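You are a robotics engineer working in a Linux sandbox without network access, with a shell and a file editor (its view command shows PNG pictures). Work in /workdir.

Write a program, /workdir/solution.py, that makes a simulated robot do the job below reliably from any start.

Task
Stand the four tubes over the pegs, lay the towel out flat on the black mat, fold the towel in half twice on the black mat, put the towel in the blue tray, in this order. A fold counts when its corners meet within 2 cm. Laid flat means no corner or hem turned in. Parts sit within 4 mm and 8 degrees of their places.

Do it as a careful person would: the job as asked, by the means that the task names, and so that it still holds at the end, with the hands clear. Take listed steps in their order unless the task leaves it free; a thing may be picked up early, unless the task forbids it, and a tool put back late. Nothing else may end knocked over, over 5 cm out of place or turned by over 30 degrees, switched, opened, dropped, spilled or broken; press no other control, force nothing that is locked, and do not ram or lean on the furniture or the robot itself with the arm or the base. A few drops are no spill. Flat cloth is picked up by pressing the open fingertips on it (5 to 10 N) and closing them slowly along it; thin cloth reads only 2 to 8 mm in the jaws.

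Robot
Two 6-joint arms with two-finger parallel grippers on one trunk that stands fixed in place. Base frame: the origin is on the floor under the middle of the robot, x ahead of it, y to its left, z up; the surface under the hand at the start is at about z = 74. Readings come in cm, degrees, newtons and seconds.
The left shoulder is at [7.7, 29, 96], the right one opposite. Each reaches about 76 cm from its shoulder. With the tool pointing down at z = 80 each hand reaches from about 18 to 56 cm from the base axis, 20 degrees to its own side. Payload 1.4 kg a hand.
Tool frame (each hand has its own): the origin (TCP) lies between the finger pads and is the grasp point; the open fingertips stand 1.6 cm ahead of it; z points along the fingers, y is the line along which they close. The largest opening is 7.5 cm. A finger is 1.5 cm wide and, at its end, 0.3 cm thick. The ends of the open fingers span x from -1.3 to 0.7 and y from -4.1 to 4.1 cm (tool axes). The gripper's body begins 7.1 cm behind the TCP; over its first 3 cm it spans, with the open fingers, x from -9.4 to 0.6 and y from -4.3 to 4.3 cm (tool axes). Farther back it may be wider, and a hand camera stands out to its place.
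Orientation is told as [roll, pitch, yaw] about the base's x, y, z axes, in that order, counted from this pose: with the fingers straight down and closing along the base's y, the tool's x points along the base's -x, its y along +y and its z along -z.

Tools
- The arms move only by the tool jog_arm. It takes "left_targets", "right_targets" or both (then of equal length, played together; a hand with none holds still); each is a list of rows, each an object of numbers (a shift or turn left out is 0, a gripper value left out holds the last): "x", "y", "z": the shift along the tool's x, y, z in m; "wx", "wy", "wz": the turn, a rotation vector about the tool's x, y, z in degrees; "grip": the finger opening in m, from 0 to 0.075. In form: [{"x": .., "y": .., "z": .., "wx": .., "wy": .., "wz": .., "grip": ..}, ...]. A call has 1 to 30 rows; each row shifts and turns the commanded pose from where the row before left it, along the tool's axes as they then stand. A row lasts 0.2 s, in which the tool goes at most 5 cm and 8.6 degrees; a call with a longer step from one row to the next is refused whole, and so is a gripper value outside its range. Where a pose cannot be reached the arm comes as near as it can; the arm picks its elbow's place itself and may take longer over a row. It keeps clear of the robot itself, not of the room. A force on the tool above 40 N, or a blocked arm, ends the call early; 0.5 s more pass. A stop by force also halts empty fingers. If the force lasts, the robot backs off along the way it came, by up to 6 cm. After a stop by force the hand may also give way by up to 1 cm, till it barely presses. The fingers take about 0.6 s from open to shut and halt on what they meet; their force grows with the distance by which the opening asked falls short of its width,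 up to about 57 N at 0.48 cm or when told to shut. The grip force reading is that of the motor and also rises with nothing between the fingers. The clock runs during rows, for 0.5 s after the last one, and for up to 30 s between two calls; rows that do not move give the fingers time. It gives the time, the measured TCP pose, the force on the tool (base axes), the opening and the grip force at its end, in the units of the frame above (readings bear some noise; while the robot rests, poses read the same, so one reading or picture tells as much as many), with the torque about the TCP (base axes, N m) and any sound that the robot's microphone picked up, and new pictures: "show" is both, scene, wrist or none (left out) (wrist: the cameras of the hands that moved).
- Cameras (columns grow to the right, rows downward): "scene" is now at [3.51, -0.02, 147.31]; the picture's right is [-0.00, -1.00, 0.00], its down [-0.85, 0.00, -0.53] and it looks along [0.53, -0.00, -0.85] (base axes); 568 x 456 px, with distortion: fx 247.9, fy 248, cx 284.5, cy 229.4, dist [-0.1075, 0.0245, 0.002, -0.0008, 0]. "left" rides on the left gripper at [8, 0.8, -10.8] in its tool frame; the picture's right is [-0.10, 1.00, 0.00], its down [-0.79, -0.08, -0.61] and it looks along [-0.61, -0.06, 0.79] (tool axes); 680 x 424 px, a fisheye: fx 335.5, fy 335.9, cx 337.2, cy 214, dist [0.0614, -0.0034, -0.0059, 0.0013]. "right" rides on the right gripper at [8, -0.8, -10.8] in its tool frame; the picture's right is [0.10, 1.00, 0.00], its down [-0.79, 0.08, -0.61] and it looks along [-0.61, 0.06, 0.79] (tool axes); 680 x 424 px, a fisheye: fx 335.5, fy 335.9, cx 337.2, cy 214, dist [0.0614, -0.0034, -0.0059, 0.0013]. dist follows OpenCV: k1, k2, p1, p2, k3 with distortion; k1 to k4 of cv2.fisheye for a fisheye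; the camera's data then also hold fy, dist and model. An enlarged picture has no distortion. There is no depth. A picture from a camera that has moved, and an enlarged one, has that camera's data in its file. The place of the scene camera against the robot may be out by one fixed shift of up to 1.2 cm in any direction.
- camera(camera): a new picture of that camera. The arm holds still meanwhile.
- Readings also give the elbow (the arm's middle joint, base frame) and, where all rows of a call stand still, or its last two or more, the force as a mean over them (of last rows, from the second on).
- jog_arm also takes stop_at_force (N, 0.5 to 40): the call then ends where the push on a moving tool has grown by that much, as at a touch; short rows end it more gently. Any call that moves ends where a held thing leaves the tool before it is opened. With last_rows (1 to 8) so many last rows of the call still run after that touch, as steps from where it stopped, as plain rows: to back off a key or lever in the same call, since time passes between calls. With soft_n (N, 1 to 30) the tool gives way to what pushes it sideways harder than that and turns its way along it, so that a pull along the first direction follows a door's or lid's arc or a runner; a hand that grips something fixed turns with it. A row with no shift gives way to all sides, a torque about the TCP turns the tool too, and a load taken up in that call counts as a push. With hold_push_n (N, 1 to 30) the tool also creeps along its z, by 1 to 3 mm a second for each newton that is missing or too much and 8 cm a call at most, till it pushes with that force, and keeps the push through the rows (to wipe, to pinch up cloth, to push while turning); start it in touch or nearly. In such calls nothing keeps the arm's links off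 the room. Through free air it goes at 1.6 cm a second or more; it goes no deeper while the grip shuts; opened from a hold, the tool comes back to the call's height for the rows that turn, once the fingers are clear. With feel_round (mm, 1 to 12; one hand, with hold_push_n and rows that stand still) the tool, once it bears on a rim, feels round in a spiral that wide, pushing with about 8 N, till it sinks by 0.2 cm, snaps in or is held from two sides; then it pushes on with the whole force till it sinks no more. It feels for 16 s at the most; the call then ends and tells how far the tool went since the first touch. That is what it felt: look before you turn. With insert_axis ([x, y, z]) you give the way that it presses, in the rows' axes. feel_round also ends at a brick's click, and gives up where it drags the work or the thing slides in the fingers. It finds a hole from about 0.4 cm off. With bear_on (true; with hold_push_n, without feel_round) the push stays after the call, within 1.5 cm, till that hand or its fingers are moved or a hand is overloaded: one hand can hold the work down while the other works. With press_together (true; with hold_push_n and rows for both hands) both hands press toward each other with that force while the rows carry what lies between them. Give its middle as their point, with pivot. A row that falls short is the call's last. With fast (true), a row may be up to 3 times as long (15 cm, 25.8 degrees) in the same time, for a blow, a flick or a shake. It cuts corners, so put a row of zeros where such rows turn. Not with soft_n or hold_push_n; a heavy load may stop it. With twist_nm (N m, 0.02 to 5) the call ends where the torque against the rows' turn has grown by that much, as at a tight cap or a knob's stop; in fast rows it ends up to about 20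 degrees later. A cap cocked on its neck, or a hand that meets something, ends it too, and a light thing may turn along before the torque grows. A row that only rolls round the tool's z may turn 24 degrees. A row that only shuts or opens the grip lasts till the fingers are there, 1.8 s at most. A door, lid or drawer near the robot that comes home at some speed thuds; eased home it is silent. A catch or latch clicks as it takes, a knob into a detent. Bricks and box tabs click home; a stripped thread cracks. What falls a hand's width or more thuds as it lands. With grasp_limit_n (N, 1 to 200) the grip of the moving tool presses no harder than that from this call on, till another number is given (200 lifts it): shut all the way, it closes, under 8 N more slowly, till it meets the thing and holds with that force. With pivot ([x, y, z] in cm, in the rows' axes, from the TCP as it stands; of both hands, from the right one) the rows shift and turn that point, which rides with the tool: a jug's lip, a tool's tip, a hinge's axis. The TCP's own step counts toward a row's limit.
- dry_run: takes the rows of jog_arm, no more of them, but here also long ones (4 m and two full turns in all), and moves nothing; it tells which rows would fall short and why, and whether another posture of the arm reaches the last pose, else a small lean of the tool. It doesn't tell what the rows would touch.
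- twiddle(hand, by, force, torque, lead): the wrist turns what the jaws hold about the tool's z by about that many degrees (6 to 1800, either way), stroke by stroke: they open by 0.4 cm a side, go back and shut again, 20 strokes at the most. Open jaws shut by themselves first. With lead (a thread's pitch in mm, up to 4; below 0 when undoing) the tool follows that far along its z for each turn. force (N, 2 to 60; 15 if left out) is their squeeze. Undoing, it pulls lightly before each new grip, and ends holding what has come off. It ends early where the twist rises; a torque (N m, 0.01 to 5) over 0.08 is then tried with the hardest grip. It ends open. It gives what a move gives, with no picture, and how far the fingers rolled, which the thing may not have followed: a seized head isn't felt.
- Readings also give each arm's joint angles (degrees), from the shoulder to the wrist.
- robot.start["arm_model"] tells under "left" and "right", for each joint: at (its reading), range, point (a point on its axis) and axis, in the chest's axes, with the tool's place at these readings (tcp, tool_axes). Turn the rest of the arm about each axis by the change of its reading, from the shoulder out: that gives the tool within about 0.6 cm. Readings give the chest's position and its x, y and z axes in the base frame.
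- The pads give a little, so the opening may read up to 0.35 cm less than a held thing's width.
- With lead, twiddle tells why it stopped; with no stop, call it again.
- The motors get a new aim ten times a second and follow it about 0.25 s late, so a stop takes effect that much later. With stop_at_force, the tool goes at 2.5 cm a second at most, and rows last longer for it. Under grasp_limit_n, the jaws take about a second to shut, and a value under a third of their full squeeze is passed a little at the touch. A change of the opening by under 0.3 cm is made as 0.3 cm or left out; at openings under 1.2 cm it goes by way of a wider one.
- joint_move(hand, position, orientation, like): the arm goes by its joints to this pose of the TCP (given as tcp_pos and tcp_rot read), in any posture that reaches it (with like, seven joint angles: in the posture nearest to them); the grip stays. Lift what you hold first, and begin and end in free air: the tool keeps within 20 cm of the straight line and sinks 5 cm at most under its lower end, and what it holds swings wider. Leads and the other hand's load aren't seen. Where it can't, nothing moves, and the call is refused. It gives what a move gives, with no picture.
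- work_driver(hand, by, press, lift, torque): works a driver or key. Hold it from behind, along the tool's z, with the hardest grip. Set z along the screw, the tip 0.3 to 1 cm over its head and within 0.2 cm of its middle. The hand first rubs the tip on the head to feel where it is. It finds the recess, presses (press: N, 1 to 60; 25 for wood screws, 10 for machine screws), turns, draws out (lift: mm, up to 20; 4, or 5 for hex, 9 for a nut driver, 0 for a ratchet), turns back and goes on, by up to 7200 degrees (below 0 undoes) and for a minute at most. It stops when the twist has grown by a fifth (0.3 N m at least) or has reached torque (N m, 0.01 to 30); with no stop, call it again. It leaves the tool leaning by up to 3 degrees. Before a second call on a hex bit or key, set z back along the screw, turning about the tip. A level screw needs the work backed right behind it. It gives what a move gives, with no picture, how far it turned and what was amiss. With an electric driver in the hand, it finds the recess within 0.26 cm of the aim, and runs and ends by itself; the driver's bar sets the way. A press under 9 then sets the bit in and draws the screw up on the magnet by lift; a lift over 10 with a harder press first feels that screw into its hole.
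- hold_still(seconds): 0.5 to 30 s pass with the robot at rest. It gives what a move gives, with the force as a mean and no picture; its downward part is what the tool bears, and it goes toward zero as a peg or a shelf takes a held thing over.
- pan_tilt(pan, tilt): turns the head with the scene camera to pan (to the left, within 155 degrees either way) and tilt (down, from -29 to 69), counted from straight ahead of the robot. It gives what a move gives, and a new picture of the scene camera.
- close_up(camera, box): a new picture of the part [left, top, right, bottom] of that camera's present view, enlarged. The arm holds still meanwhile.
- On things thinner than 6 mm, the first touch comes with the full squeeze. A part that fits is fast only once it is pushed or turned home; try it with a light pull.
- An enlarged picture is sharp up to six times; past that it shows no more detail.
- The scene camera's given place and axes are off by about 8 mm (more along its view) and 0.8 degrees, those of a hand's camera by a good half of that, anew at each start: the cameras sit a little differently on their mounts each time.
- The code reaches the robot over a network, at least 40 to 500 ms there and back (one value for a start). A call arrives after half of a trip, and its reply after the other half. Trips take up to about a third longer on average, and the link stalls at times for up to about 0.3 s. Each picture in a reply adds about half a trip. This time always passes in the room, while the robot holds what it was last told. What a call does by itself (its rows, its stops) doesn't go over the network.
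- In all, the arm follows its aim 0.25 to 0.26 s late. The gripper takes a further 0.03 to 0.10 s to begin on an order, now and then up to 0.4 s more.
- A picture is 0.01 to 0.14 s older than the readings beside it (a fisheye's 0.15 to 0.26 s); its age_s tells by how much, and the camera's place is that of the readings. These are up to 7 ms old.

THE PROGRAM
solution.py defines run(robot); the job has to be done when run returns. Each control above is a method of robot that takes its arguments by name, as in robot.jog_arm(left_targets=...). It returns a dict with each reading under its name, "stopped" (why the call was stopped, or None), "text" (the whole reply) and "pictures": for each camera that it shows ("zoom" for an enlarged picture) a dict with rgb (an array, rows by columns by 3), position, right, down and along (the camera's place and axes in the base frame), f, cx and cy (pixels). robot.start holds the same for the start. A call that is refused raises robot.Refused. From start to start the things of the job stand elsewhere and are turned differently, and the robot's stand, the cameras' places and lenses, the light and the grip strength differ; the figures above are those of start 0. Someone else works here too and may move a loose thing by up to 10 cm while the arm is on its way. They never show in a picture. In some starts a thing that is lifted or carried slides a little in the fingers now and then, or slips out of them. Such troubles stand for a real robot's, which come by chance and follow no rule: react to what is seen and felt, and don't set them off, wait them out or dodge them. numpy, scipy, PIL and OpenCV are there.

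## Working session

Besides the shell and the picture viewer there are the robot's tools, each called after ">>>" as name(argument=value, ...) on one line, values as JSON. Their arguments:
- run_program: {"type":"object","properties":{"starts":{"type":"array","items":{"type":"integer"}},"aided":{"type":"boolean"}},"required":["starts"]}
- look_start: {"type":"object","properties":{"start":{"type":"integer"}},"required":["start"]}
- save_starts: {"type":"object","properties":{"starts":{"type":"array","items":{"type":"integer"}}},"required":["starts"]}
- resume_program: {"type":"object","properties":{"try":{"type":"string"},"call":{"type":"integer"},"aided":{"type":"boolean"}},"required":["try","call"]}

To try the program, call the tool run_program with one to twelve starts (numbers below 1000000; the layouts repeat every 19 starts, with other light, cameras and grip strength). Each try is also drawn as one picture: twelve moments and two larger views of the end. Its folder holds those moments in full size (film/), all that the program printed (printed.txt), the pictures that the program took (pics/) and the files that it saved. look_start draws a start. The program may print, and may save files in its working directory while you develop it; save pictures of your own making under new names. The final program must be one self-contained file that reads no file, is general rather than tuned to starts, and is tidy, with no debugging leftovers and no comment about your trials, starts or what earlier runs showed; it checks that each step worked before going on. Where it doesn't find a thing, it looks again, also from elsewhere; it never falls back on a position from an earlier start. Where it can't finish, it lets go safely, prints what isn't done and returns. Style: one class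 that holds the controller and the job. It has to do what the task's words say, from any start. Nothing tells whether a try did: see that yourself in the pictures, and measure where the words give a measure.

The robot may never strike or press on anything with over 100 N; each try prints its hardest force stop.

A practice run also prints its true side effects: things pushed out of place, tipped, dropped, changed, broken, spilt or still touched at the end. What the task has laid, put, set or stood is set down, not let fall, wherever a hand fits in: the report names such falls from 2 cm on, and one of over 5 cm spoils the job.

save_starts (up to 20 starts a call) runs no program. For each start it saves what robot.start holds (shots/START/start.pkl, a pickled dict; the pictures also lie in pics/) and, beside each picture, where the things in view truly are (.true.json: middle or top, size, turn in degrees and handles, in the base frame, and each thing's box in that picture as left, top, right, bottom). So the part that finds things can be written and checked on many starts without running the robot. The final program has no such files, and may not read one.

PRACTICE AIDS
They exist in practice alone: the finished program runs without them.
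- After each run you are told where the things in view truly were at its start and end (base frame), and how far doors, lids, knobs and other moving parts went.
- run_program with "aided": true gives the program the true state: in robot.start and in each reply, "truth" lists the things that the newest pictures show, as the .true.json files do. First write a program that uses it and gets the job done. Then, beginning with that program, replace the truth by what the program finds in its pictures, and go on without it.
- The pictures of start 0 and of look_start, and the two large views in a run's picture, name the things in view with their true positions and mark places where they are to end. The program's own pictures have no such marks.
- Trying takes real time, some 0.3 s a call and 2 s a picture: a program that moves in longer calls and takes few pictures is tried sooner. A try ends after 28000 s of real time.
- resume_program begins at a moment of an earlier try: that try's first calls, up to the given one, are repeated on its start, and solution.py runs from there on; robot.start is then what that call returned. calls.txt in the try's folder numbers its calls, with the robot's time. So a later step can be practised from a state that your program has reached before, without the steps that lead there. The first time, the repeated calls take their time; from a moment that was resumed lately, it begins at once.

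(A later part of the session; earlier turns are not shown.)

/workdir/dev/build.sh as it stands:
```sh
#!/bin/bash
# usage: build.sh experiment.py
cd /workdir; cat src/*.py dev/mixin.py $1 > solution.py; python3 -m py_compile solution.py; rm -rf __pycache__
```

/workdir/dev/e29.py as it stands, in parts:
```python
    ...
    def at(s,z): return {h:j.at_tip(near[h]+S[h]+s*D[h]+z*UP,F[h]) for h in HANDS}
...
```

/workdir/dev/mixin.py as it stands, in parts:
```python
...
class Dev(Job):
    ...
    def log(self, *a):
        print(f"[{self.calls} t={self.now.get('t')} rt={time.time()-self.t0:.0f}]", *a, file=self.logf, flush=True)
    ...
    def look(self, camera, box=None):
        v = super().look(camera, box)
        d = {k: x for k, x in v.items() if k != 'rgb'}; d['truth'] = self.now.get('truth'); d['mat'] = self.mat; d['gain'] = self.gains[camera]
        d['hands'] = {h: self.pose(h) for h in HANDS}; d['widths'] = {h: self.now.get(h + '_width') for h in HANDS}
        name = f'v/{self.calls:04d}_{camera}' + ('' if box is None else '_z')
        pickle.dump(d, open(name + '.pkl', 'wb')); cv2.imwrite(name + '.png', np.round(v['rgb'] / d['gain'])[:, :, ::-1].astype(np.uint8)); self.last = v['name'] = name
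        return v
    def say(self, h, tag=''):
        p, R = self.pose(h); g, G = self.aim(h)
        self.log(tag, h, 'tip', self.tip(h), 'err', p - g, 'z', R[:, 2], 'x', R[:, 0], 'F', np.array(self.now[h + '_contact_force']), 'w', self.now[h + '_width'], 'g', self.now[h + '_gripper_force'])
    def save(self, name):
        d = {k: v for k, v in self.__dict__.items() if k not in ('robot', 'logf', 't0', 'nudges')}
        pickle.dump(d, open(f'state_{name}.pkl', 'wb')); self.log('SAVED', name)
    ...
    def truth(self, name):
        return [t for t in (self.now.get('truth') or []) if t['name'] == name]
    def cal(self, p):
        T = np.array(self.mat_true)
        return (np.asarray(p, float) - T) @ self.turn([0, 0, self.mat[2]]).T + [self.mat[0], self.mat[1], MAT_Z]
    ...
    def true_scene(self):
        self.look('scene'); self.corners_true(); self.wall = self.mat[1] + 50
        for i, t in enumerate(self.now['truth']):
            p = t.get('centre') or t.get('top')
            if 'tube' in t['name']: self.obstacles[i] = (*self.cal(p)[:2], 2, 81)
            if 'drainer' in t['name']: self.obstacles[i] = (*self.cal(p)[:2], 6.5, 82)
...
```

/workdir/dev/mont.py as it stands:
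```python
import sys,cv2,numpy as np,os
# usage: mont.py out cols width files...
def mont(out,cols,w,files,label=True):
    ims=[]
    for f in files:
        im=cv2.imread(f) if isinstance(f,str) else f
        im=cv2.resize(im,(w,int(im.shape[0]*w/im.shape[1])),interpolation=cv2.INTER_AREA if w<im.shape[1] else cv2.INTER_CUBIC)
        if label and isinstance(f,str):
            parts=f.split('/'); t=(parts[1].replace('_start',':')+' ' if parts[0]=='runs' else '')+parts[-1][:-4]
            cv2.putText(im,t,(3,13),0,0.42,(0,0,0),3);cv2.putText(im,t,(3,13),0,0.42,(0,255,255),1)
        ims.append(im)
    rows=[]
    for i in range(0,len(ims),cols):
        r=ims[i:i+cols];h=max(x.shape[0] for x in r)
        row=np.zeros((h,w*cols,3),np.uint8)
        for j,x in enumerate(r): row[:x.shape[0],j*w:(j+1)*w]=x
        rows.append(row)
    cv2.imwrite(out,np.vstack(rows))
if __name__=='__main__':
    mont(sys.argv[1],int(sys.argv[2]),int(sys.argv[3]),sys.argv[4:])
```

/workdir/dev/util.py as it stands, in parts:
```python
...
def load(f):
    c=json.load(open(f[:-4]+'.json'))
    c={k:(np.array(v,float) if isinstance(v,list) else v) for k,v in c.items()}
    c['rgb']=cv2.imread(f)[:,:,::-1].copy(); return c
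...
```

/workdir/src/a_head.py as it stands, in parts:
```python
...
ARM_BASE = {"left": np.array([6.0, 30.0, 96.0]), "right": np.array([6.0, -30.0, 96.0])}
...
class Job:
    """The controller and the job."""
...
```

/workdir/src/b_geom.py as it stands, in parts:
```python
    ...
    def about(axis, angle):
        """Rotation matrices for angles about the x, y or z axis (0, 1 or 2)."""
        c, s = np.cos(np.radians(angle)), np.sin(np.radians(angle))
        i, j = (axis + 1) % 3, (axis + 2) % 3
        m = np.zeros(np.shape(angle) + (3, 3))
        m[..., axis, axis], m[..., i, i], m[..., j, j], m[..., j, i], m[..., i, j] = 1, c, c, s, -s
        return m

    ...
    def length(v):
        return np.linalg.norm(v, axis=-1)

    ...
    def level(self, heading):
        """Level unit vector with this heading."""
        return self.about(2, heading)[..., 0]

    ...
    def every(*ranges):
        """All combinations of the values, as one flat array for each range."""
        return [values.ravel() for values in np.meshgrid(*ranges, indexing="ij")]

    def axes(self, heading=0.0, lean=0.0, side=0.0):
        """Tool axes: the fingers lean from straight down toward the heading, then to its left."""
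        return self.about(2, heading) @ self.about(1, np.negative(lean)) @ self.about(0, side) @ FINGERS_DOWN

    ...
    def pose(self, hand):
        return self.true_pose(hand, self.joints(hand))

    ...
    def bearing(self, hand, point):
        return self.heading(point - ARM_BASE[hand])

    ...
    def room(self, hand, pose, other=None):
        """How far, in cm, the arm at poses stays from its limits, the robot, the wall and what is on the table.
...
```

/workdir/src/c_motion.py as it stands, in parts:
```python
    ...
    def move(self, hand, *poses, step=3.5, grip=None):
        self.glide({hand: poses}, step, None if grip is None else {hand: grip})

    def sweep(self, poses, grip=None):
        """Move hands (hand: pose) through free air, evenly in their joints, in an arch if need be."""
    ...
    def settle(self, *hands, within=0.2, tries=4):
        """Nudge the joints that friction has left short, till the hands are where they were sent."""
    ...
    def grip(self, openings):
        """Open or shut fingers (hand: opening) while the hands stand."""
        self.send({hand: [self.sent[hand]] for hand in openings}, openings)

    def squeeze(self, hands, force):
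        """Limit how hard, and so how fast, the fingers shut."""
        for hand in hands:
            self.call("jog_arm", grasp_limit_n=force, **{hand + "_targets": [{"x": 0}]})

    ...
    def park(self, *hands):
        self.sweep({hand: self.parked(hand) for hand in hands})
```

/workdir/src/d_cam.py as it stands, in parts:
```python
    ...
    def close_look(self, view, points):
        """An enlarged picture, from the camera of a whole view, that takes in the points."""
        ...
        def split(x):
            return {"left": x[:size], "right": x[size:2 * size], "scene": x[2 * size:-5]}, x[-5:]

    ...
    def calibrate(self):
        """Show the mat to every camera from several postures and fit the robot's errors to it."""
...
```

View /workdir/start0/pics/000_scene.png

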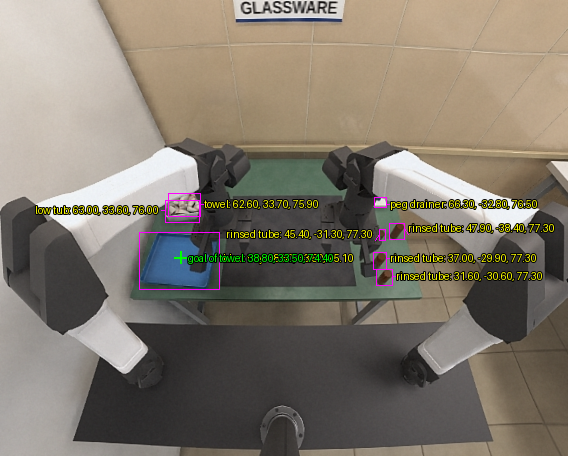

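```bash
cd /workdir; python3 -c "
import json,glob
for t in json.load(open('shots/0/pics/000_scene.true.json'))['things']: 
    if 'tube' in t['name'] or 'drainer' in t['name'] or 'tray' in t['name']: print(t)
for s in range(19):
    T={}
    for f in glob.glob(f'shots/{s}/pics/*.true.json'):
        for t in json.load(open(f))['things']:
            p=t.get('centre') or t.get('top'); T[(t['name'],tuple(p))]=t
    print(s,'mat',[k[1][:2] for k in T if k[0]=='black mat'],'dr',[(k[1][:2],T[k].get('yaw',T[k].get('turn'))) for k in T if 'drainer' in k[0]],'tubes',[k[1][:2] for k in T if 'tube' in k[0]])
"; ls runs/001* runs/002* runs/003* | head -60
```

```text
{'name': 'peg drainer', 'centre': [66.3, -32.8, 76.5], 'size': [11.5, 11.5, 5.0], 'yaw': 90.0, 'tilt': 0, 'foot_top_z': [74.0, 79.0], 'box': [374, 197, 386, 207]}
{'name': 'rinsed tube', 'centre': [45.4, -31.3, 77.3], 'size': [2.7, 2.7, 6.5], 'yaw': -108.0, 'tilt': 0, 'foot_top_z': [74.0, 80.5], 'box': [379, 229, 385, 240]}
{'name': 'rinsed tube', 'centre': [31.6, -30.6, 77.3], 'size': [2.7, 2.7, 6.5], 'yaw': 51.0, 'tilt': 0, 'foot_top_z': [74.0, 80.5], 'box': [376, 269, 392, 285]}
{'name': 'rinsed tube', 'centre': [37.0, -29.9, 77.3], 'size': [2.7, 2.7, 6.5], 'yaw': -127.0, 'tilt': 0, 'foot_top_z': [74.0, 80.5], 'box': [373, 252, 386, 269]}
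{'name': 'rinsed tube', 'centre': [47.9, -38.4, 77.3], 'size': [2.7, 2.7, 6.5], 'yaw': 74.0, 'tilt': 0, 'foot_top_z': [74.0, 80.5], 'box': [389, 223, 404, 239]}
{'name': 'tray', 'top': [38.8, 33.5, 74.4], 'size': [21.4, 17.4], 'yaw': -94.0}
{'name': 'blue tray', 'centre': [38.8, 33.5, 75.1], 'size': [22.0, 18.0, 2.2], 'yaw': -94.0, 'tilt': 0, 'foot_top_z': [74.0, 76.2], 'box': [139, 232, 219, 289]}
0 mat [(48.0, -1.5)] dr [((66.3, -32.8), 90.0)] tubes [(45.4, -31.3), (31.6, -30.6), (37.0, -29.9), (47.9, -38.4)]
1 mat [(43.0, -6.5)] dr [((68.2, -32.3), -11.0)] tubes [(46.2, -39.5), (52.4, -36.0), (30.0, -38.7), (38.3, -31.7)]
2 mat [(48.0, -1.5)] dr [((73.7, -27.7), 117.0)] tubes [(43.6, -26.2), (42.5, -32.7), (42.1, -38.9), (30.5, -29.0)]
3 mat [(43.0, -1.5)] dr [((62.3, -29.4), 109.0)] tubes [(26.5, -30.2), (50.4, -34.0), (28.7, -37.2), (37.0, -30.3)]
4 mat [(48.0, -1.5)] dr [((63.6, -32.5), -160.0)] tubes [(37.7, -28.7), (40.4, -36.9), (31.5, -26.7), (44.2, -30.6)]
5 mat [(38.0, -1.5)] dr [((61.4, -31.0), 39.0)] tubes [(26.8, -35.4), (48.8, -40.6), (33.9, -38.5), (30.0, -28.8)]
6 mat [(48.0, -1.5)] dr [((62.3, -33.4), 22.0)] tubes [(40.8, -29.6), (49.6, -30.5), (30.8, -29.5), (38.0, -39.5)]
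7 mat [(43.0, 3.5)] dr [((55.0, -24.6), -86.0)] tubes [(61.5, -34.4), (44.9, -22.8), (37.8, -25.8), (35.7, -33.3)]
8 mat [(38.0, -1.5)] dr [((56.8, -33.1), -3.0)] tubes [(21.6, -37.2), (35.2, -32.7), (22.6, -29.1), (28.1, -28.7)]
9 mat [(43.0, 3.5)] dr [((50.0, -26.0), -90.0)] tubes [(41.2, -34.0), (51.0, -35.9), (28.5, -21.5), (35.5, -31.8)]
10 mat [(43.0, 3.5)] dr [((51.8, -27.0), 104.0)] tubes [(29.6, -23.4), (39.1, -29.9), (29.9, -29.2), (34.6, -35.4)]
11 mat [(38.0, -1.5)] dr [((44.4, -34.3), -172.0)] tubes [(33.6, -28.2), (27.6, -39.0), (33.7, -36.3), (26.9, -31.0)]
12 mat [(43.0, -6.5)] dr [((65.3, -37.4), -105.0)] tubes [(54.5, -36.4), (27.7, -33.0), (30.6, -39.2), (48.9, -31.4)]
13 mat [(43.0, 3.5)] dr [((50.7, -27.8), 46.0)] tubes [(38.9, -27.8), (36.4, -21.7), (32.1, -34.3), (30.0, -24.9)]
14 mat [(43.0, 3.5)] dr [((57.1, -28.5), 89.0)] tubes [(28.0, -25.4), (39.2, -25.8), (38.0, -20.1), (33.7, -26.2)]
15 mat [(48.0, -1.5)] dr [((69.0, -32.3), -27.0)] tubes [(40.6, -32.8), (29.9, -23.9), (50.2, -39.1), (53.4, -32.7)]
16 mat [(38.0, 3.5)] dr [((50.9, -25.7), 89.0)] tubes [(31.3, -28.6), (24.1, -24.3), (31.9, -22.6), (40.3, -33.5)]
17 mat [(48.0, -1.5)] dr [((56.6, -33.3), -2.0)] tubes [(31.7, -38.7), (37.4, -39.0), (36.3, -32.9), (33.6, -27.7)]
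18 mat [(38.0, 3.5)] dr [((53.9, -27.7), 34.0)] tubes [(31.3, -23.7), (32.9, -32.2), (26.1, -24.4), (38.4, -25.4)]
runs/002_start1:
pics

runs/003_start1:
film
film.png
pics
printed.txt
solution.pyls: cannot access 'runs/001*': No such file or directory
```

```bash
cd /workdir; ls runs/036_start65/v | head -8; python3 dev/mont.py pics/m.png 2 800 $(ls runs/036_start65/v/*scene.png | head -1) $(ls runs/036_start62/v/*scene.png | head -1)
```

```text
0005_scene.pkl
0005_scene.png
0006_scene_z.pkl
0006_scene_z.png
0009_left.pkl
0009_left.png
0012_left.pkl
0012_left.png
```

View /workdir/pics/m.png

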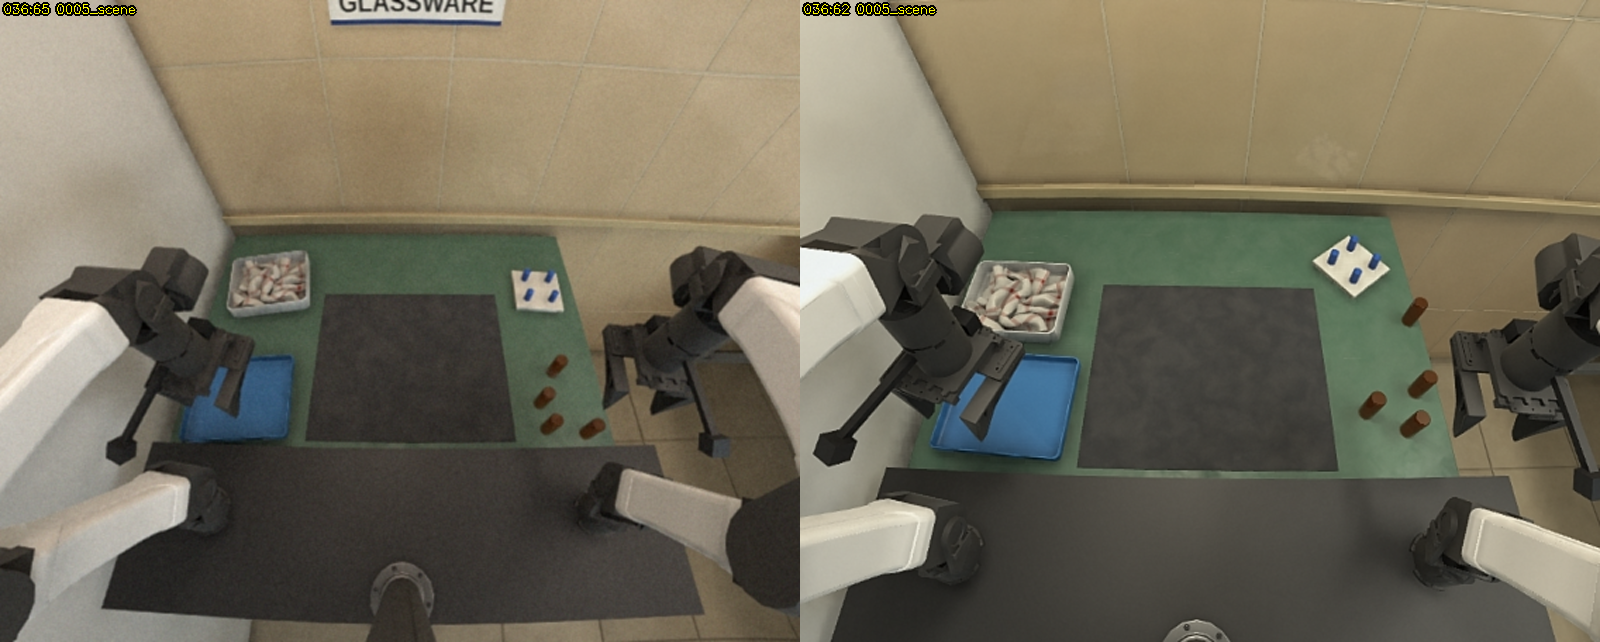

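```bash
cd /workdir; cat > dev/t20.py <<'E'
import sys,json,glob,numpy as np
exec(open('dev/off.py').read().split('\n\n\n')[0]) if 0 else None
src=''.join(open(f).read() for f in sorted(glob.glob('src/*.py'))); exec(src)
class R: start={}
j=Job(R)
np.set_printoptions(precision=1,suppress=True,linewidth=200)
def layout(s):
    T={}
    for f in glob.glob(f'shots/{s}/pics/*.true.json'):
        for t in json.load(open(f))['things']:
            p=t.get('centre') or t.get('top'); T[(t['name'],tuple(p))]=t
    d=[T[k] for k in T if 'drainer' in k[0]][0]
    pegs=[np.array(d['centre'])+4.25*j.level(d['yaw']+45+90*i) for i in range(4)]
    return [np.array(k[1]) for k in T if 'tube' in k[0]],pegs,d
if __name__=='__main__':
  leans=np.arange(-70,71,5); heads=np.arange(-120,121,10)
  L,H=j.every(leans,heads); F=j.axes(H,L)
  def rooms(p,zs): return np.min([j.room('right',(np.r_[p[:2],z]+0*F[...,0],F)) for z in zs],0).reshape(len(leans),-1)
  def rng(r):
    ok=leans[r.max(1)>1.5]; return ' '.join(f'{a[0]}..{a[-1]}' for a in np.split(ok,np.where(np.diff(ok)>5)[0]+1) if len(a))
  for s in range(19):
    tubes,pegs,d=layout(s); out=[]
    for i,t in enumerate(tubes):
        j.obstacles={k:(*u[:2],1.4,80.5) for k,u in enumerate(tubes) if k!=i}; j.obstacles['d']=(*d['centre'][:2],5.5,79)
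        out.append(f'{t[0]:.0f}:[{rng(rooms(t,(79,87)))}]')
    j.obstacles={}
    print(s,' '.join(out),'| pegs',' '.join(f'{p[0]:.0f}:[{rng(rooms(p,(80,86)))}]' for p in sorted(pegs,key=lambda p:-p[0])[::3]))
E
python3 dev/t20.py
```

```text
0 45:[-50..55] 32:[-50..55] 37:[-50..55] 48:[-50..55] | pegs 69:[40..60] 63:[-55..-30 25..60]
1 46:[-50..55] 52:[-50..55] 30:[-50..55] 38:[-50..55] | pegs 72:[45..60] 65:[-55..-45 30..60]
2 44:[-50..55] 42:[-45..55] 42:[-50..55] 30:[-50..55] | pegs 78:[60..60] 70:[40..60]
3 26:[-50..45] 50:[-50..55] 29:[-50..55] 37:[-50..55] | pegs 66:[-55..-35 35..60] 58:[-55..0 15..60]
4 38:[-50..55] 40:[-50..55] 32:[-50..55] 44:[-50..55] | pegs 67:[35..60] 60:[-55..-10 20..60]
5 27:[-50..55] 49:[-50..55] 34:[-50..55] 30:[-50..55] | pegs 66:[-55..-35 30..60] 57:[-55..60]
6 41:[-50..55] 50:[-50..55] 31:[-50..55] 38:[-50..55] | pegs 66:[35..60] 58:[-55..0 15..60]
7 62:[-50..-20 25..55] 45:[-50..55] 38:[-50..55] 36:[-50..55] | pegs 58:[-55..0 15..60] 52:[-55..60]
8 22:[] 35:[-50..55] 23:[-50..-5] 28:[-50..55] | pegs 60:[-55..-10 20..60] 54:[-55..60]
9 41:[-50..55] 51:[-50..55] 28:[-50..55] 36:[-50..55] | pegs 53:[-55..60] 47:[-55..60]
10 30:[-50..55] 39:[-50..55] 30:[-45..55] 35:[-50..55] | pegs 55:[-55..60] 48:[-55..60]
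11 34:[-50..55] 28:[-50..40 50..55] 34:[-50..55] 27:[-50..50] | pegs 48:[-55..60] 41:[-55..60]
12 54:[-50..55] 28:[-50..55] 31:[-50..55] 49:[-50..55] | pegs 69:[40..60] 62:[-55..-15 25..60]
13 39:[-50..55] 36:[-50..55] 32:[-50..55] 30:[-50..55] | pegs 55:[-55..60] 46:[-55..60]
14 28:[-50..55] 39:[-50..55] 38:[-50..55] 34:[-50..55] | pegs 60:[-55..-10 20..60] 54:[-55..60]
15 41:[-50..55] 30:[-50..55] 50:[-50..55] 53:[-50..55] | pegs 73:[50..60] 65:[-55..-40 30..60]
16 31:[-50..55] 24:[-50..5] 32:[-50..55] 40:[-50..55] | pegs 54:[-55..60] 48:[-55..60]
17 32:[-50..55] 37:[-50..55] 36:[-50..55] 34:[-50..55] | pegs 60:[-55..-10 20..60] 53:[-55..60]
18 31:[-50..55] 33:[-50..55] 26:[-50..50] 38:[-50..55] | pegs 58:[-55..0 15..60] 50:[-55..60]
```

```bash
cd /workdir; cat > dev/e25.py <<'E'
def grip_plan(j,h,tube,peg):
    leans,heads=np.arange(-30,66,5),np.arange(-120,121,10)
    L,H=j.every(leans,heads); F=j.axes(H,L); res=[]
    for p,zs in ((tube,(79.3,83,87)),(peg,(80.3,86))):
        room=np.min([j.room(h,(np.r_[p[:2],z]+0*F[...,0],F)) for z in zs],0)
        cost=(0.1*abs(H-j.bearing(h,p))+0.15*abs(L-25)+20*np.maximum(2.5-room,0)).reshape(len(leans),-1)
        res.append((cost.min(1),cost.argmin(1),room.reshape(len(leans),-1)))
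    i=np.argmin(res[0][0]+res[1][0])
    return res[0][0][i]+res[1][0][i],leans[i],[heads[r[1][i]] for r in res],[r[2][i,r[1][i]] for r in res]
def box(j): return np.array([[x,y,z] for x in (18,80) for y in (j.mat[1]-18,j.mat[1]-42) for z in (74,82)])
def main(j):
    h='right'; j.calibrate(); j.true_scene(); j.save('cal')
    j.close_look(j.overview,box(j)*[1,-1,1]+[0,2*j.mat[1]+6,0])
    j.close_look(j.overview,box(j)); d=j.truth('peg drainer')[0]; dc=j.cal(d['centre'])
    pegs=sorted([dc+4.25*j.level(d['yaw']+j.mat[2]+45+90*i) for i in range(4)],key=lambda p:-j.length(p[:2]-ARM_BASE[h][:2]))
    j.squeeze([h],15)
    for n,peg in enumerate(pegs):
        if n: j.close_look(j.overview,box(j))
        tubes=[j.cal(t['centre']) for t in j.truth('rinsed tube')]; j.log('TUBES',[(t['centre'],t['tilt']) for t in j.truth('rinsed tube')],j.truth('peg drainer')[0]['centre'])
        plans=[]
        for i,t in enumerate(tubes):
            if j.length((t-dc)[:2])<6: continue
            j.obstacles={k:(*u[:2],1.4,u[2]+3.3) for k,u in enumerate(tubes) if k!=i}; j.obstacles.update({f'p{k}':(*p[:2],0.9,79) for k,p in enumerate(pegs)})
            plans.append((grip_plan(j,h,t,peg),t,j.obstacles))
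        (cost,lean,heads,rooms),t,j.obstacles=min(plans,key=lambda p:p[0][0]-0.05*p[1][0]); j.log('PLAN',t,peg,cost,lean,heads,rooms)
        A,B=j.axes(heads[0],lean),j.axes(heads[1],lean); at=lambda p,z,F:(np.r_[p[:2],z],F)
        j.sweep({h:at(t,87,A)},grip=5); j.settle(h); v=j.look(h); j.close_look(v,t+np.array([[x,y,z] for x in (-2.5,2.5) for y in (-2.5,2.5) for z in (-4,4)]))
        j.move(h,at(t,82.5,A),step=2); j.settle(h); j.move(h,at(t,79.3,A),step=1.2); j.settle(h); j.say(h,'down')
        j.grip({h:0}); j.say(h,'shut'); v=j.look(h)
        j.move(h,at(t,87.5,A),step=2); j.say(h,'up')
        j.sweep({h:at(peg,87.5 if n else 86,B)}); j.move(h,at(peg,86,B),step=1); j.settle(h,within=0.1); j.say(h,'over'); v=j.look(h)
        j.close_look(v,np.r_[[p+[0,0,z] for p in pegs for z in (-2,3)],[np.r_[peg[:2],87]]]); j.save(f'over{n}')
        j.log('HELD',[(j.cal(u['centre'])-np.r_[peg[:2],83.95],u['tilt']) for u in j.truth('rinsed tube') if u['centre'][2]>81])
        j.move(h,at(peg,83.5,B),step=0.5); j.say(h,'in'); 
        if j.pose(h)[0][2]>84.0: j.log('RIM')
        else:
            j.move(h,at(peg,80.2,B),step=0.7); j.say(h,'low')
        j.grip({h:4.5}); j.move(h,at(peg,86,B),step=1.5); j.look(h); j.park(h)
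    j.close_look(j.overview,box(j)); d=j.truth('peg drainer')[0]
    j.log('END',[(((np.array(t['centre'])-d['centre'])@j.about(2,d['yaw'])).round(2).tolist(),t['tilt']) for t in j.truth('rinsed tube')]); j.save('end')
E
dev/build.sh dev/e25.py
```

```text
(no output)
```

>>> run_program(starts=[76,77,78,83,84,88,91,81,87,90], aided=true)

```text
start 76: the program ran to its end; ended at 191 s after 160 calls; force stops 0; side effects: none; picture: runs/055_start76/film.png
truly, at the start (base frame, cm): peg drainer middle [66.3, -32.8, 76.5], turned 90.0 degrees; rinsed tube middle [45.4, -31.3, 77.3], turned -108.0 degrees; rinsed tube middle [31.6, -30.6, 77.3], turned 51.0 degrees; rinsed tube middle [37.0, -29.9, 77.3], turned -127.0 degrees; rinsed tube middle [47.9, -38.4, 77.3], turned 74.0 degrees; towel middle [62.6, 33.7, 75.9], its own corners [[57.6, 38.6, 77.2], [58.4, 24.4, 74.5], [71.7, 26.0, 74.5], [68.9, 42.9, 74.8]], 31% lying open; black mat top [48.0, -1.5, 74.3], turned -90.0 degrees; tray top [38.8, 33.5, 74.4], turned -94.0 degrees; blue tray middle [38.8, 33.5, 75.1], turned -94.0 degrees
truly, at the end (base frame, cm): peg drainer middle [66.3, -32.8, 76.5], turned 90.0 degrees; rinsed tube middle [63.4, -35.8, 78.7], turned -115.0 degrees; rinsed tube middle [63.5, -29.9, 78.7], turned 12.0 degrees; rinsed tube middle [69.4, -36.0, 78.7], turned -133.0 degrees; rinsed tube middle [69.5, -29.8, 78.7], turned 74.0 degrees; towel middle [62.6, 33.7, 75.9], its own corners [[57.6, 38.6, 77.2], [58.4, 24.4, 74.5], [71.7, 26.0, 74.5], [68.9, 42.9, 74.8]], 31% lying open; black mat top [48.0, -1.5, 74.3], turned -90.0 degrees; tray top [38.8, 33.5, 74.4], turned -94.0 degrees; blue tray middle [38.8, 33.5, 75.1], turned -94.0 degrees

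start 77: the program ran to its end; ended at 241 s after 170 calls; force stops 0; side effects: none; picture: runs/055_start77/film.png
truly, at the start (base frame, cm): peg drainer middle [68.2, -32.3, 76.5], turned -11.0 degrees; rinsed tube middle [46.2, -39.5, 77.3], turned 118.0 degrees; rinsed tube middle [52.4, -36.0, 77.3], turned 145.0 degrees; rinsed tube middle [30.0, -38.7, 77.3], turned -11.0 degrees; rinsed tube middle [38.3, -31.7, 77.3], turned 26.0 degrees; towel middle [61.9, 27.5, 75.9], its own corners [[57.2, 32.6, 77.2], [57.3, 18.4, 74.5], [70.6, 19.3, 74.5], [68.7, 36.3, 74.8]], 31% lying open; black mat top [43.0, -6.5, 74.3], turned -90.0 degrees; tray top [34.4, 28.4, 74.4], turned -92.0 degrees; blue tray middle [34.4, 28.4, 75.1], turned -92.0 degrees
truly, at the end (base frame, cm): peg drainer middle [68.2, -32.3, 76.5], turned -11.0 degrees; rinsed tube middle [66.0, -28.7, 78.7], turned 148.0 degrees; rinsed tube middle [70.6, -35.9, 78.7], turned 145.0 degrees; rinsed tube middle [64.8, -34.6, 78.7], turned 47.0 degrees; rinsed tube middle [71.6, -29.9, 78.7], turned 20.0 degrees; towel middle [61.9, 27.5, 75.9], its own corners [[57.2, 32.6, 77.2], [57.3, 18.4, 74.5], [70.6, 19.3, 74.5], [68.7, 36.3, 74.8]], 31% lying open; black mat top [43.0, -6.5, 74.3], turned -90.0 degrees; tray top [34.4, 28.4, 74.4], turned -92.0 degrees; blue tray middle [34.4, 28.4, 75.1], turned -92.0 degrees

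start 78: the program ran to its end; ended at 208 s after 162 calls; force stops 0; side effects: none; picture: runs/055_start78/film.png
truly, at the start (base frame, cm): peg drainer middle [73.7, -27.7, 76.5], turned 117.0 degrees; rinsed tube middle [43.6, -26.2, 77.3], turned -38.0 degrees; rinsed tube middle [42.5, -32.7, 77.3], turned 111.0 degrees; rinsed tube middle [42.1, -38.9, 77.3], turned 159.0 degrees; rinsed tube middle [30.5, -29.0, 77.3], turned 176.0 degrees; towel middle [66.2, 34.8, 75.9], its own corners [[62.0, 40.4, 77.2], [60.7, 26.2, 74.5], [74.0, 25.8, 74.5], [73.8, 42.9, 74.8]], 30% lying open; black mat top [48.0, -1.5, 74.3], turned -90.0 degrees; tray top [38.2, 33.1, 74.4], turned -96.0 degrees; blue tray middle [38.2, 33.1, 75.1], turned -96.0 degrees
truly, at the end (base frame, cm): peg drainer middle [73.7, -27.7, 76.5], turned 116.0 degrees; rinsed tube middle [72.2, -31.7, 78.7], turned -15.0 degrees; rinsed tube middle [74.9, -23.8, 78.7], turned 113.0 degrees; rinsed tube middle [77.7, -29.1, 78.7], turned 169.0 degrees; rinsed tube middle [69.8, -26.2, 78.7], turned -126.0 degrees; towel middle [66.2, 34.8, 75.9], its own corners [[62.0, 40.4, 77.2], [60.7, 26.2, 74.5], [74.0, 25.8, 74.5], [73.8, 42.9, 74.8]], 30% lying open; black mat top [48.0, -1.5, 74.3], turned -90.0 degrees; tray top [38.2, 33.1, 74.4], turned -96.0 degrees; blue tray middle [38.2, 33.1, 75.1], turned -96.0 degrees

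start 83: the program ran to its end; ended at 189 s after 165 calls; force stops 0; side effects: none; picture: runs/055_start83/film.png
truly, at the start (base frame, cm): peg drainer middle [55.0, -24.6, 76.5], turned -86.0 degrees; rinsed tube middle [61.5, -34.4, 77.3], turned -159.0 degrees; rinsed tube middle [44.9, -22.8, 77.3], turned 165.0 degrees; rinsed tube middle [37.8, -25.8, 77.3], turned -52.0 degrees; rinsed tube middle [35.7, -33.3, 77.3], turned -124.0 degrees; towel middle [55.4, 40.7, 75.9], its own corners [[50.9, 46.1, 77.2], [50.3, 31.8, 74.5], [63.6, 32.1, 74.5], [62.6, 49.1, 74.8]], 30% lying open; black mat top [43.0, 3.5, 74.3], turned -90.0 degrees; tray top [33.5, 39.2, 74.4], turned -93.0 degrees; blue tray middle [33.5, 39.2, 75.1], turned -93.0 degrees; low tub middle [55.8, 40.6, 76.0], turned -88.0 degrees
truly, at the end (base frame, cm): peg drainer middle [55.0, -24.6, 76.5], turned -86.0 degrees; rinsed tube middle [58.0, -21.3, 78.7], turned -150.0 degrees; rinsed tube middle [58.4, -27.3, 78.7], turned 156.0 degrees; rinsed tube middle [52.0, -21.8, 78.7], turned -52.0 degrees; rinsed tube middle [52.3, -27.9, 78.7], turned -111.0 degrees; towel middle [55.4, 40.7, 75.9], its own corners [[50.9, 46.1, 77.2], [50.3, 31.8, 74.5], [63.6, 32.1, 74.5], [62.6, 49.1, 74.8]], 30% lying open; black mat top [43.0, 3.5, 74.3], turned -90.0 degrees; tray top [33.5, 39.2, 74.4], turned -93.0 degrees; blue tray middle [33.5, 39.2, 75.1], turned -93.0 degrees; low tub middle [55.8, 40.6, 76.0], turned -88.0 degrees

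start 84: the program ran to its end; ended at 199 s after 165 calls; force stops 0; side effects: none; picture: runs/055_start84/film.png
truly, at the start (base frame, cm): peg drainer middle [56.8, -33.1, 76.5], turned -3.0 degrees; rinsed tube middle [21.6, -37.2, 77.3], turned 68.0 degrees; rinsed tube middle [35.2, -32.7, 77.3], turned -135.0 degrees; rinsed tube middle [22.6, -29.1, 77.3], turned -106.0 degrees; rinsed tube middle [28.1, -28.7, 77.3], turned -147.0 degrees; towel middle [57.5, 33.2, 75.9], its own corners [[52.4, 38.0, 77.2], [53.5, 23.8, 74.5], [66.7, 25.6, 74.5], [63.7, 42.4, 74.8]], 30% lying open; black mat top [38.0, -1.5, 74.3], turned -90.0 degrees; tray top [28.6, 34.4, 74.4], turned -86.0 degrees; blue tray middle [28.6, 34.4, 75.1], turned -86.0 degrees; low tub middle [58.0, 33.1, 76.0], turned -81.0 degrees
truly, at the end (base frame, cm): peg drainer middle [56.8, -33.1, 76.5], turned -3.0 degrees; rinsed tube middle [54.2, -29.9, 78.7], turned 57.0 degrees; rinsed tube middle [59.7, -36.1, 78.7], turned -135.0 degrees; rinsed tube middle [53.8, -35.8, 78.7], turned -69.0 degrees; rinsed tube middle [59.8, -30.3, 78.7], turned 142.0 degrees; towel middle [57.5, 33.2, 75.9], its own corners [[52.4, 38.0, 77.2], [53.5, 23.8, 74.5], [66.7, 25.6, 74.5], [63.7, 42.4, 74.8]], 30% lying open; black mat top [38.0, -1.5, 74.3], turned -90.0 degrees; tray top [28.6, 34.4, 74.4], turned -86.0 degrees; blue tray middle [28.6, 34.4, 75.1], turned -86.0 degrees; low tub middle [58.0, 33.1, 76.0], turned -81.0 degrees

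start 88: the program ran to its end; ended at 248 s after 162 calls; force stops 0; side effects: none; picture: runs/055_start88/film.png
truly, at the start (base frame, cm): peg drainer middle [65.3, -37.4, 76.5], turned -105.0 degrees; rinsed tube middle [54.5, -36.4, 77.3], turned 60.0 degrees; rinsed tube middle [27.7, -33.0, 77.3], turned -28.0 degrees; rinsed tube middle [30.6, -39.2, 77.3], turned 121.0 degrees; rinsed tube middle [48.9, -31.4, 77.3], turned -161.0 degrees; towel middle [62.8, 27.0, 75.9], its own corners [[58.6, 32.5, 77.2], [57.3, 18.3, 74.5], [70.7, 18.0, 74.5], [70.4, 35.1, 74.8]], 31% lying open; black mat top [43.0, -6.5, 74.3], turned -90.0 degrees; tray top [32.9, 27.4, 74.4], turned -91.0 degrees; blue tray middle [32.9, 27.4, 75.1], turned -91.0 degrees
truly, at the end (base frame, cm): peg drainer middle [65.3, -37.4, 76.5], turned -105.0 degrees; rinsed tube middle [69.0, -35.3, 78.7], turned 71.0 degrees; rinsed tube middle [61.7, -39.6, 78.7], turned 33.0 degrees; rinsed tube middle [63.3, -33.7, 78.7], turned -179.0 degrees; rinsed tube middle [67.5, -41.1, 78.7], turned -171.0 degrees; towel middle [62.8, 27.0, 75.9], its own corners [[58.6, 32.5, 77.2], [57.3, 18.3, 74.5], [70.7, 18.0, 74.5], [70.4, 35.1, 74.8]], 31% lying open; black mat top [43.0, -6.5, 74.3], turned -90.0 degrees; tray top [32.9, 27.4, 74.4], turned -91.0 degrees; blue tray middle [32.9, 27.4, 75.1], turned -91.0 degrees

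start 91: the program ran to its end; ended at 256 s after 163 calls; force stops 0; side effects: none; picture: runs/055_start91/film.png
truly, at the start (base frame, cm): peg drainer middle [69.0, -32.3, 76.5], turned -27.0 degrees; rinsed tube middle [40.6, -32.8, 77.3], turned 28.0 degrees; rinsed tube middle [29.9, -23.9, 77.3], turned 165.0 degrees; rinsed tube middle [50.2, -39.1, 77.3], turned -73.0 degrees; rinsed tube middle [53.4, -32.7, 77.3], turned 84.0 degrees; towel middle [56.0, 36.4, 75.9], its own corners [[51.8, 42.0, 77.2], [50.5, 27.8, 74.5], [63.9, 27.4, 74.5], [63.6, 44.5, 74.8]], 30% lying open; black mat top [48.0, -1.5, 74.3], turned -90.0 degrees; tray top [36.6, 32.6, 74.4], turned -90.0 degrees; blue tray middle [36.6, 32.6, 75.1], turned -90.0 degrees; low tub middle [56.4, 36.3, 76.0], turned -90.0 degrees
truly, at the end (base frame, cm): peg drainer middle [69.0, -32.3, 76.5], turned -28.0 degrees; rinsed tube middle [73.0, -31.2, 78.7], turned 19.0 degrees; rinsed tube middle [64.9, -33.7, 78.7], turned 105.0 degrees; rinsed tube middle [67.9, -28.2, 78.7], turned -65.0 degrees; rinsed tube middle [70.4, -36.4, 78.7], turned 73.0 degrees; towel middle [56.0, 36.4, 75.9], its own corners [[51.8, 42.0, 77.2], [50.5, 27.8, 74.5], [63.9, 27.4, 74.5], [63.6, 44.5, 74.8]], 30% lying open; black mat top [48.0, -1.5, 74.3], turned -90.0 degrees; tray top [36.6, 32.6, 74.4], turned -90.0 degrees; blue tray middle [36.6, 32.6, 75.1], turned -90.0 degrees; low tub middle [56.4, 36.3, 76.0], turned -90.0 degrees

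start 81: the program ran to its end; ended at 212 s after 167 calls; force stops 0; side effects: none; picture: runs/055_start81/film.png
truly, at the start (base frame, cm): peg drainer middle [61.4, -31.0, 76.5], turned 39.0 degrees; rinsed tube middle [26.8, -35.4, 77.3], turned -153.0 degrees; rinsed tube middle [48.8, -40.6, 77.3], turned -3.0 degrees; rinsed tube middle [33.9, -38.5, 77.3], turned -41.0 degrees; rinsed tube middle [30.0, -28.8, 77.3], turned 94.0 degrees; towel middle [50.3, 35.4, 75.9], its own corners [[46.2, 41.1, 77.2], [44.5, 27.0, 74.5], [57.9, 26.2, 74.5], [58.1, 43.3, 74.8]], 31% lying open; black mat top [38.0, -1.5, 74.3], turned -90.0 degrees; tray top [30.3, 32.6, 74.4], turned -93.0 degrees; blue tray middle [30.3, 32.6, 75.1], turned -93.0 degrees; low tub middle [50.7, 35.3, 76.0], turned -92.0 degrees
truly, at the end (base frame, cm): peg drainer middle [61.4, -31.0, 76.5], turned 39.0 degrees; rinsed tube middle [61.2, -29.4, 76.7], turned -84.0 degrees; rinsed tube middle [65.8, -31.4, 78.7], turned 34.0 degrees; rinsed tube middle [61.9, -26.6, 78.7], turned -11.0 degrees; rinsed tube middle [61.0, -35.0, 78.7], turned 34.0 degrees; towel middle [50.3, 35.4, 75.9], its own corners [[46.2, 41.1, 77.2], [44.5, 27.0, 74.5], [57.9, 26.2, 74.5], [58.1, 43.3, 74.8]], 31% lying open; black mat top [38.0, -1.5, 74.3], turned -90.0 degrees; tray top [30.3, 32.6, 74.4], turned -93.0 degrees; blue tray middle [30.3, 32.6, 75.1], turned -93.0 degrees; low tub middle [50.7, 35.3, 76.0], turned -92.0 degrees

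start 87: the program ran to its end; ended at 226 s after 161 calls; force stops 0; side effects: none; picture: runs/055_start87/film.png
truly, at the start (base frame, cm): peg drainer middle [44.4, -34.3, 76.5], turned -172.0 degrees; rinsed tube middle [33.6, -28.2, 77.3], turned -97.0 degrees; rinsed tube middle [27.6, -39.0, 77.3], turned -36.0 degrees; rinsed tube middle [33.7, -36.3, 77.3], turned -105.0 degrees; rinsed tube middle [26.9, -31.0, 77.3], turned -162.0 degrees; towel middle [49.2, 32.5, 75.9], its own corners [[45.1, 38.2, 77.2], [43.3, 24.1, 74.5], [56.6, 23.2, 74.5], [57.0, 40.3, 74.8]], 30% lying open; black mat top [38.0, -1.5, 74.3], turned -90.0 degrees; tray top [28.0, 34.3, 74.4], turned -87.0 degrees; blue tray middle [28.0, 34.3, 75.1], turned -87.0 degrees; low tub middle [49.6, 32.3, 76.0], turned -93.0 degrees
truly, at the end (base frame, cm): peg drainer middle [44.4, -34.3, 76.5], turned -172.0 degrees; rinsed tube middle [47.0, -30.8, 78.7], turned -98.0 degrees; rinsed tube middle [42.0, -37.6, 78.7], turned 24.0 degrees; rinsed tube middle [47.9, -36.9, 78.7], turned -105.0 degrees; rinsed tube middle [40.9, -31.6, 78.7], turned 132.0 degrees; towel middle [49.2, 32.5, 75.9], its own corners [[45.1, 38.2, 77.2], [43.3, 24.1, 74.5], [56.6, 23.2, 74.5], [57.0, 40.3, 74.8]], 30% lying open; black mat top [38.0, -1.5, 74.3], turned -90.0 degrees; tray top [28.0, 34.3, 74.4], turned -87.0 degrees; blue tray middle [28.0, 34.3, 75.1], turned -87.0 degrees; low tub middle [49.6, 32.3, 76.0], turned -93.0 degrees

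start 90: the program ran to its end; ended at 198 s after 170 calls; force stops 0; side effects: none; picture: runs/055_start90/film.png
truly, at the start (base frame, cm): peg drainer middle [57.1, -28.5, 76.5], turned 89.0 degrees; rinsed tube middle [28.0, -25.4, 77.3], turned 93.0 degrees; rinsed tube middle [39.2, -25.8, 77.3], turned 179.0 degrees; rinsed tube middle [38.0, -20.1, 77.3], turned -1.0 degrees; rinsed tube middle [33.7, -26.2, 77.3], turned 157.0 degrees; towel middle [58.9, 40.1, 75.9], its own corners [[53.7, 44.8, 77.2], [54.9, 30.6, 74.5], [68.2, 32.6, 74.5], [64.9, 49.4, 74.8]], 31% lying open; black mat top [43.0, 3.5, 74.3], turned -90.0 degrees; tray top [33.8, 39.3, 74.4], turned -96.0 degrees; blue tray middle [33.8, 39.3, 75.1], turned -96.0 degrees
truly, at the end (base frame, cm): peg drainer middle [57.1, -28.5, 76.5], turned 89.0 degrees; rinsed tube middle [54.0, -31.4, 78.7], turned 22.0 degrees; rinsed tube middle [60.2, -25.5, 78.7], turned 168.0 degrees; rinsed tube middle [59.9, -31.6, 78.7], turned -20.0 degrees; rinsed tube middle [54.3, -25.3, 78.7], turned 129.0 degrees; towel middle [58.9, 40.1, 75.9], its own corners [[53.7, 44.8, 77.2], [54.9, 30.6, 74.5], [68.2, 32.6, 74.5], [64.9, 49.4, 74.8]], 31% lying open; black mat top [43.0, 3.5, 74.3], turned -90.0 degrees; tray top [33.8, 39.3, 74.4], turned -96.0 degrees; blue tray middle [33.8, 39.3, 75.1], turned -96.0 degrees
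```

```bash
cd /workdir; for r in runs/055*; do echo $r; grep -hE "PLAN|HELD|RIM|ODD|CRASH" $r/log.txt | sed -E 's/^\[[^]]*\] //; s/np.(int|float)64//g; s/array//g' | awk '/PLAN/{sub(/\] \[[^]]*\] [0-9.]+/,"]"); gsub(/[0-9]{8,}/,""); printf "%s ", $0; next}{print}' ; done | cut -c1-150; grep -E "down|shut|over|low|in right" runs/055_start78/log.txt | head -10 | cut -c1-190
```

```text
runs/055_start76
PLAN [ 37.4  -29.48  77.3 ] 40 [(0), (0)] [(2.), (4.)] HELD [(([-0.11, -0.19, -0.05]), 2)]
PLAN [ 48.29 -38.    77.3 ] 40 [(0), (0)] [(3.), (4.)] HELD [(([-0.71, -0.1 , -0.95]), 2)]
PLAN [ 45.8 -30.9  77.3] 25 [(0), (-10)] [(2.), (4.)] HELD [(([ 0.41, -0.1 ,  0.75]), 4)]
PLAN [ 32.   -30.18  77.3 ] 25 [(40), (0)] [(2.), (4.)] HELD [(([ 0.1 , -0.21, -0.35]), 0)]
runs/055_start77
PLAN [ 38.5  -32.02  77.3 ] 45 [(0), (0)] [(3.), (3.)] HELD [(([ 0.08,  0.02, -2.05]), 3)]
RIM
PLAN [ 52.63 -36.21  77.3 ] 45 [(-10), (-10)] [(3.), (3.)] HELD [(([-0.18,  0.02, -0.75]), 1)]
PLAN [ 46.45 -39.76  77.3 ] 35 [(-30), (0)] [(3.), (5.)] HELD [(([ 0.08,  0.18, -0.75]), 1)]
PLAN [ 30.25 -39.08  77.3 ] 30 [(-60), (0)] [(2.), (4.)] HELD [(([ 0.52,  0.28, -0.15]), 1)]
runs/055_start78
PLAN [ 42.67 -38.86  77.3 ] 65 [(-10), (0)] [(0.), (1.)] HELD [(([-0.54, -0.19,  0.05]), 1)]
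PLAN [ 43.02 -32.66  77.3 ] 60 [(10), (10)] [(1.), (2.)] HELD [(([-0.11, -0.24, -0.05]), 0)]
PLAN [ 44.07 -26.15  77.3 ] 50 [(-20), (0)] [(3.), (4.)] HELD [(([-0.08, -0.46,  0.35]), 1)]
PLAN [ 30.99 -29.04  77.3 ] 45 [(-60), (0)] [(3.), (5.)] HELD [(([-0.36, -0.12, -0.05]), 0)]
RIM
runs/055_start81
PLAN [ 48.99 -40.09  77.3 ] 30 [(-40), (0)] [(4.), (2.)] HELD [(([0.67, 0.35, 0.75]), 1)]
PLAN [ 34.07 -38.16  77.3 ] 25 [(-30), (0)] [(3.), (5.)] HELD [(([ 0.25,  0.38, -0.15]), 0)]
PLAN [ 30.07 -28.5   77.3 ] 25 [(60), (0)] [(3.), (4.)] HELD [(([0.24, 0.33, 0.15]), 1)]
PLAN [ 26.94 -35.14  77.3 ] 25 [(-80), (0)] [(3.), (5.)] HELD [(([ 0.73,  0.06, -0.05]), 3)]
RIM
runs/055_start83
PLAN [ 61.05 -34.58  77.3 ] 25 [(0), (10)] [(4.), (3.)] HELD [(([ 0.01,  0.09, -0.05]), 0)]
PLAN [ 44.54 -22.84  77.3 ] 25 [(10), (0)] [(4.), (4.)] HELD [(([-0.01,  0.09,  0.05]), 0)]
PLAN [ 37.42 -25.79  77.3 ] 25 [(10), (10)] [(4.), (5.)] HELD [(([-0.19, -0.09, -0.15]), 0)]
PLAN [ 35.26 -33.27  77.3 ] 25 [(-10), (0)] [(3.), (4.)] HELD [(([-0.01, -0.09, -0.75]), 0)]
runs/055_start84
PLAN [ 35.39 -33.1   77.3 ] 25 [(-10), (-10)] [(2.), (5.)] HELD [(([-0.24,  0.26, -0.35]), 1)]
PLAN [ 28.33 -29.02  77.3 ] 25 [(70), (0)] [(2.), (4.)] HELD [(([-0.36, -0.04, -0.15]), 1)]
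PLAN [ 22.83 -29.37  77.3 ] -5 [(20), (60)] [(1.), (2.)] HELD [(([-0.74,  0.25, -0.45]), 2)]
PLAN [ 21.75 -37.46  77.3 ] 5 [(10), (0)] [(0.), (5.)] HELD [(([0.05, 0.34, 0.25]), 0)]
runs/055_start87
PLAN [ 34.82 -36.01  77.3 ] 20 [(-10), (-10)] [(2.), (4.)] HELD [(([0.31, 0.06, 0.05]), 1)]
PLAN [ 34.69 -27.91  77.3 ] 20 [(0), (0)] [(2.), (4.)] HELD [(([ 0.04,  0.31, -0.15]), 0)]
PLAN [ 28.73 -38.73  77.3 ] 25 [(-70), (-10)] [(2.), (3.)] HELD [(([ 0.06, -0.01,  0.05]), 0)]
PLAN [ 28.   -30.73  77.3 ] 25 [(70), (0)] [(2.), (4.)] HELD [(([-0.61,  0.34, -0.35]), 1)]
runs/055_start88
PLAN [ 54.18 -36.23  77.3 ] 40 [(-10), (0)] [(2.), (3.)] HELD [(([-0.38,  0.08, -1.05]), 2)]
PLAN [ 48.58 -31.22  77.3 ] 40 [(0), (-10)] [(4.), (4.)] HELD [(([-0.12,  0.08, -0.65]), 1)]
PLAN [ 30.28 -39.01  77.3 ] 25 [(-60), (0)] [(3.), (5.)] HELD [(([ 0.23,  0.02, -0.25]), 1)]
PLAN [ 27.38 -32.81  77.3 ] 25 [(-70), (-10)] [(2.), (4.)] HELD [(([ 0.28, -0.08, -0.45]), 1)]
runs/055_start90
PLAN [ 39.12 -27.07  77.3 ] 25 [(10), (0)] [(2.), (5.)] HELD [(([0.05, 0.25, 0.15]), 1)]
PLAN [ 37.99 -21.36  77.3 ] 25 [(20), (0)] [(2.), (4.)] HELD [(([-0.45,  0.06, -0.45]), 1)]
PLAN [ 33.62 -27.41  77.3 ] 25 [(30), (0)] [(2.), (5.)] HELD [(([0.15, 0.14, 0.15]), 0)]
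PLAN [ 27.93 -26.54  77.3 ] 25 [(70), (0)] [(3.), (4.)] HELD [(([-0.74,  0.26, -0.25]), 1)]
runs/055_start91
PLAN [ 41.08 -32.63  77.3 ] 50 [(0), (-10)] [(3.), (2.)] HELD [(([ 0.06, -0.31,  0.05]), 0)]
RIM
PLAN [ 53.88 -32.54  77.3 ] 40 [(0), (-10)] [(3.), (3.)] HELD []
PLAN [ 50.68 -38.94  77.3 ] 35 [(-10), (0)] [(6.), (5.)] HELD [(([ 0.21, -0.04, -0.15]), 1)]
PLAN [ 30.39 -23.72  77.3 ] 30 [(60), (0)] [(2.), (5.)] HELD [(([ 0.24, -0.09,  0.55]), 1)]
[67 t=88.1 rt=85] down right tip [ 44.18 -39.23  78.66] err [ 0.09 -0.11  0.03] z [ 0.89 -0.16 -0.42] x [-0.41  0.07 -0.91] F [-2.7  0.5  3.3] w 5.12 g 0.0
[68 t=90.7 rt=87] shut right tip [ 44.18 -39.25  78.63] err [ 0.08 -0.13 -0.  ] z [ 0.89 -0.16 -0.42] x [-0.41  0.07 -0.91] F [-3.   0.6  1.2] w 2.61 g 10.7
[76 t=100.3 rt=101] over right tip [ 79.87 -28.71  85.44] err [0.17 0.01 0.09] z [ 0.91 -0.   -0.41] x [-0.41  0.   -0.91] F [ 1.9  1.2 -1.1] w 2.61 g 10.6
[78 t=100.3 rt=103] SAVED over0
[79 t=102.8 rt=106] in right tip [ 79.69 -28.72  83.22] err [ 0.   -0.    0.38] z [ 0.91 -0.   -0.42] x [-0.42 -0.   -0.91] F [-8.9 -0.1  3.6] w 2.61 g 10.5
[80 t=104.7 rt=108] low right tip [ 80.08 -28.75  81.  ] err [ 0.37 -0.03  1.43] z [ 0.92 -0.   -0.4 ] x [-0.4   0.   -0.92] F [-9.1  0.6  3.8] w 2.61 g 9.9
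[91 t=119.0 rt=124] down right tip [ 44.3  -32.36  78.59] err [-0.09  0.05  0.08] z [ 0.85  0.15 -0.5 ] x [-0.49 -0.08 -0.87] F [-1.6  0.6 -6.4] w 5.02 g 0.1
[92 t=121.4 rt=126] shut right tip [ 44.44 -32.49  78.69] err [ 0.05 -0.06  0.18] z [ 0.86  0.15 -0.5 ] x [-0.49 -0.09 -0.87] F [ 0.  -1.2  0.5] w 2.61 g 12.7
[100 t=131.0 rt=141] over right tip [ 76.86 -22.91  85.16] err [ 0.02  0.24 -0.04] z [ 0.85  0.15 -0.5 ] x [-0.49 -0.09 -0.87] F [-13.6  -1.1   0.6] w 2.61 g 12.3
[102 t=131.0 rt=143] SAVED over1
```

```bash
cd /workdir; python3 dev/mont.py pics/m.png 4 450 $(ls runs/055_start81/v/*.png | awk -F/ '$4>"0058"' | sed -n '2,9p;22,29p')
```

```text
(no output)
```

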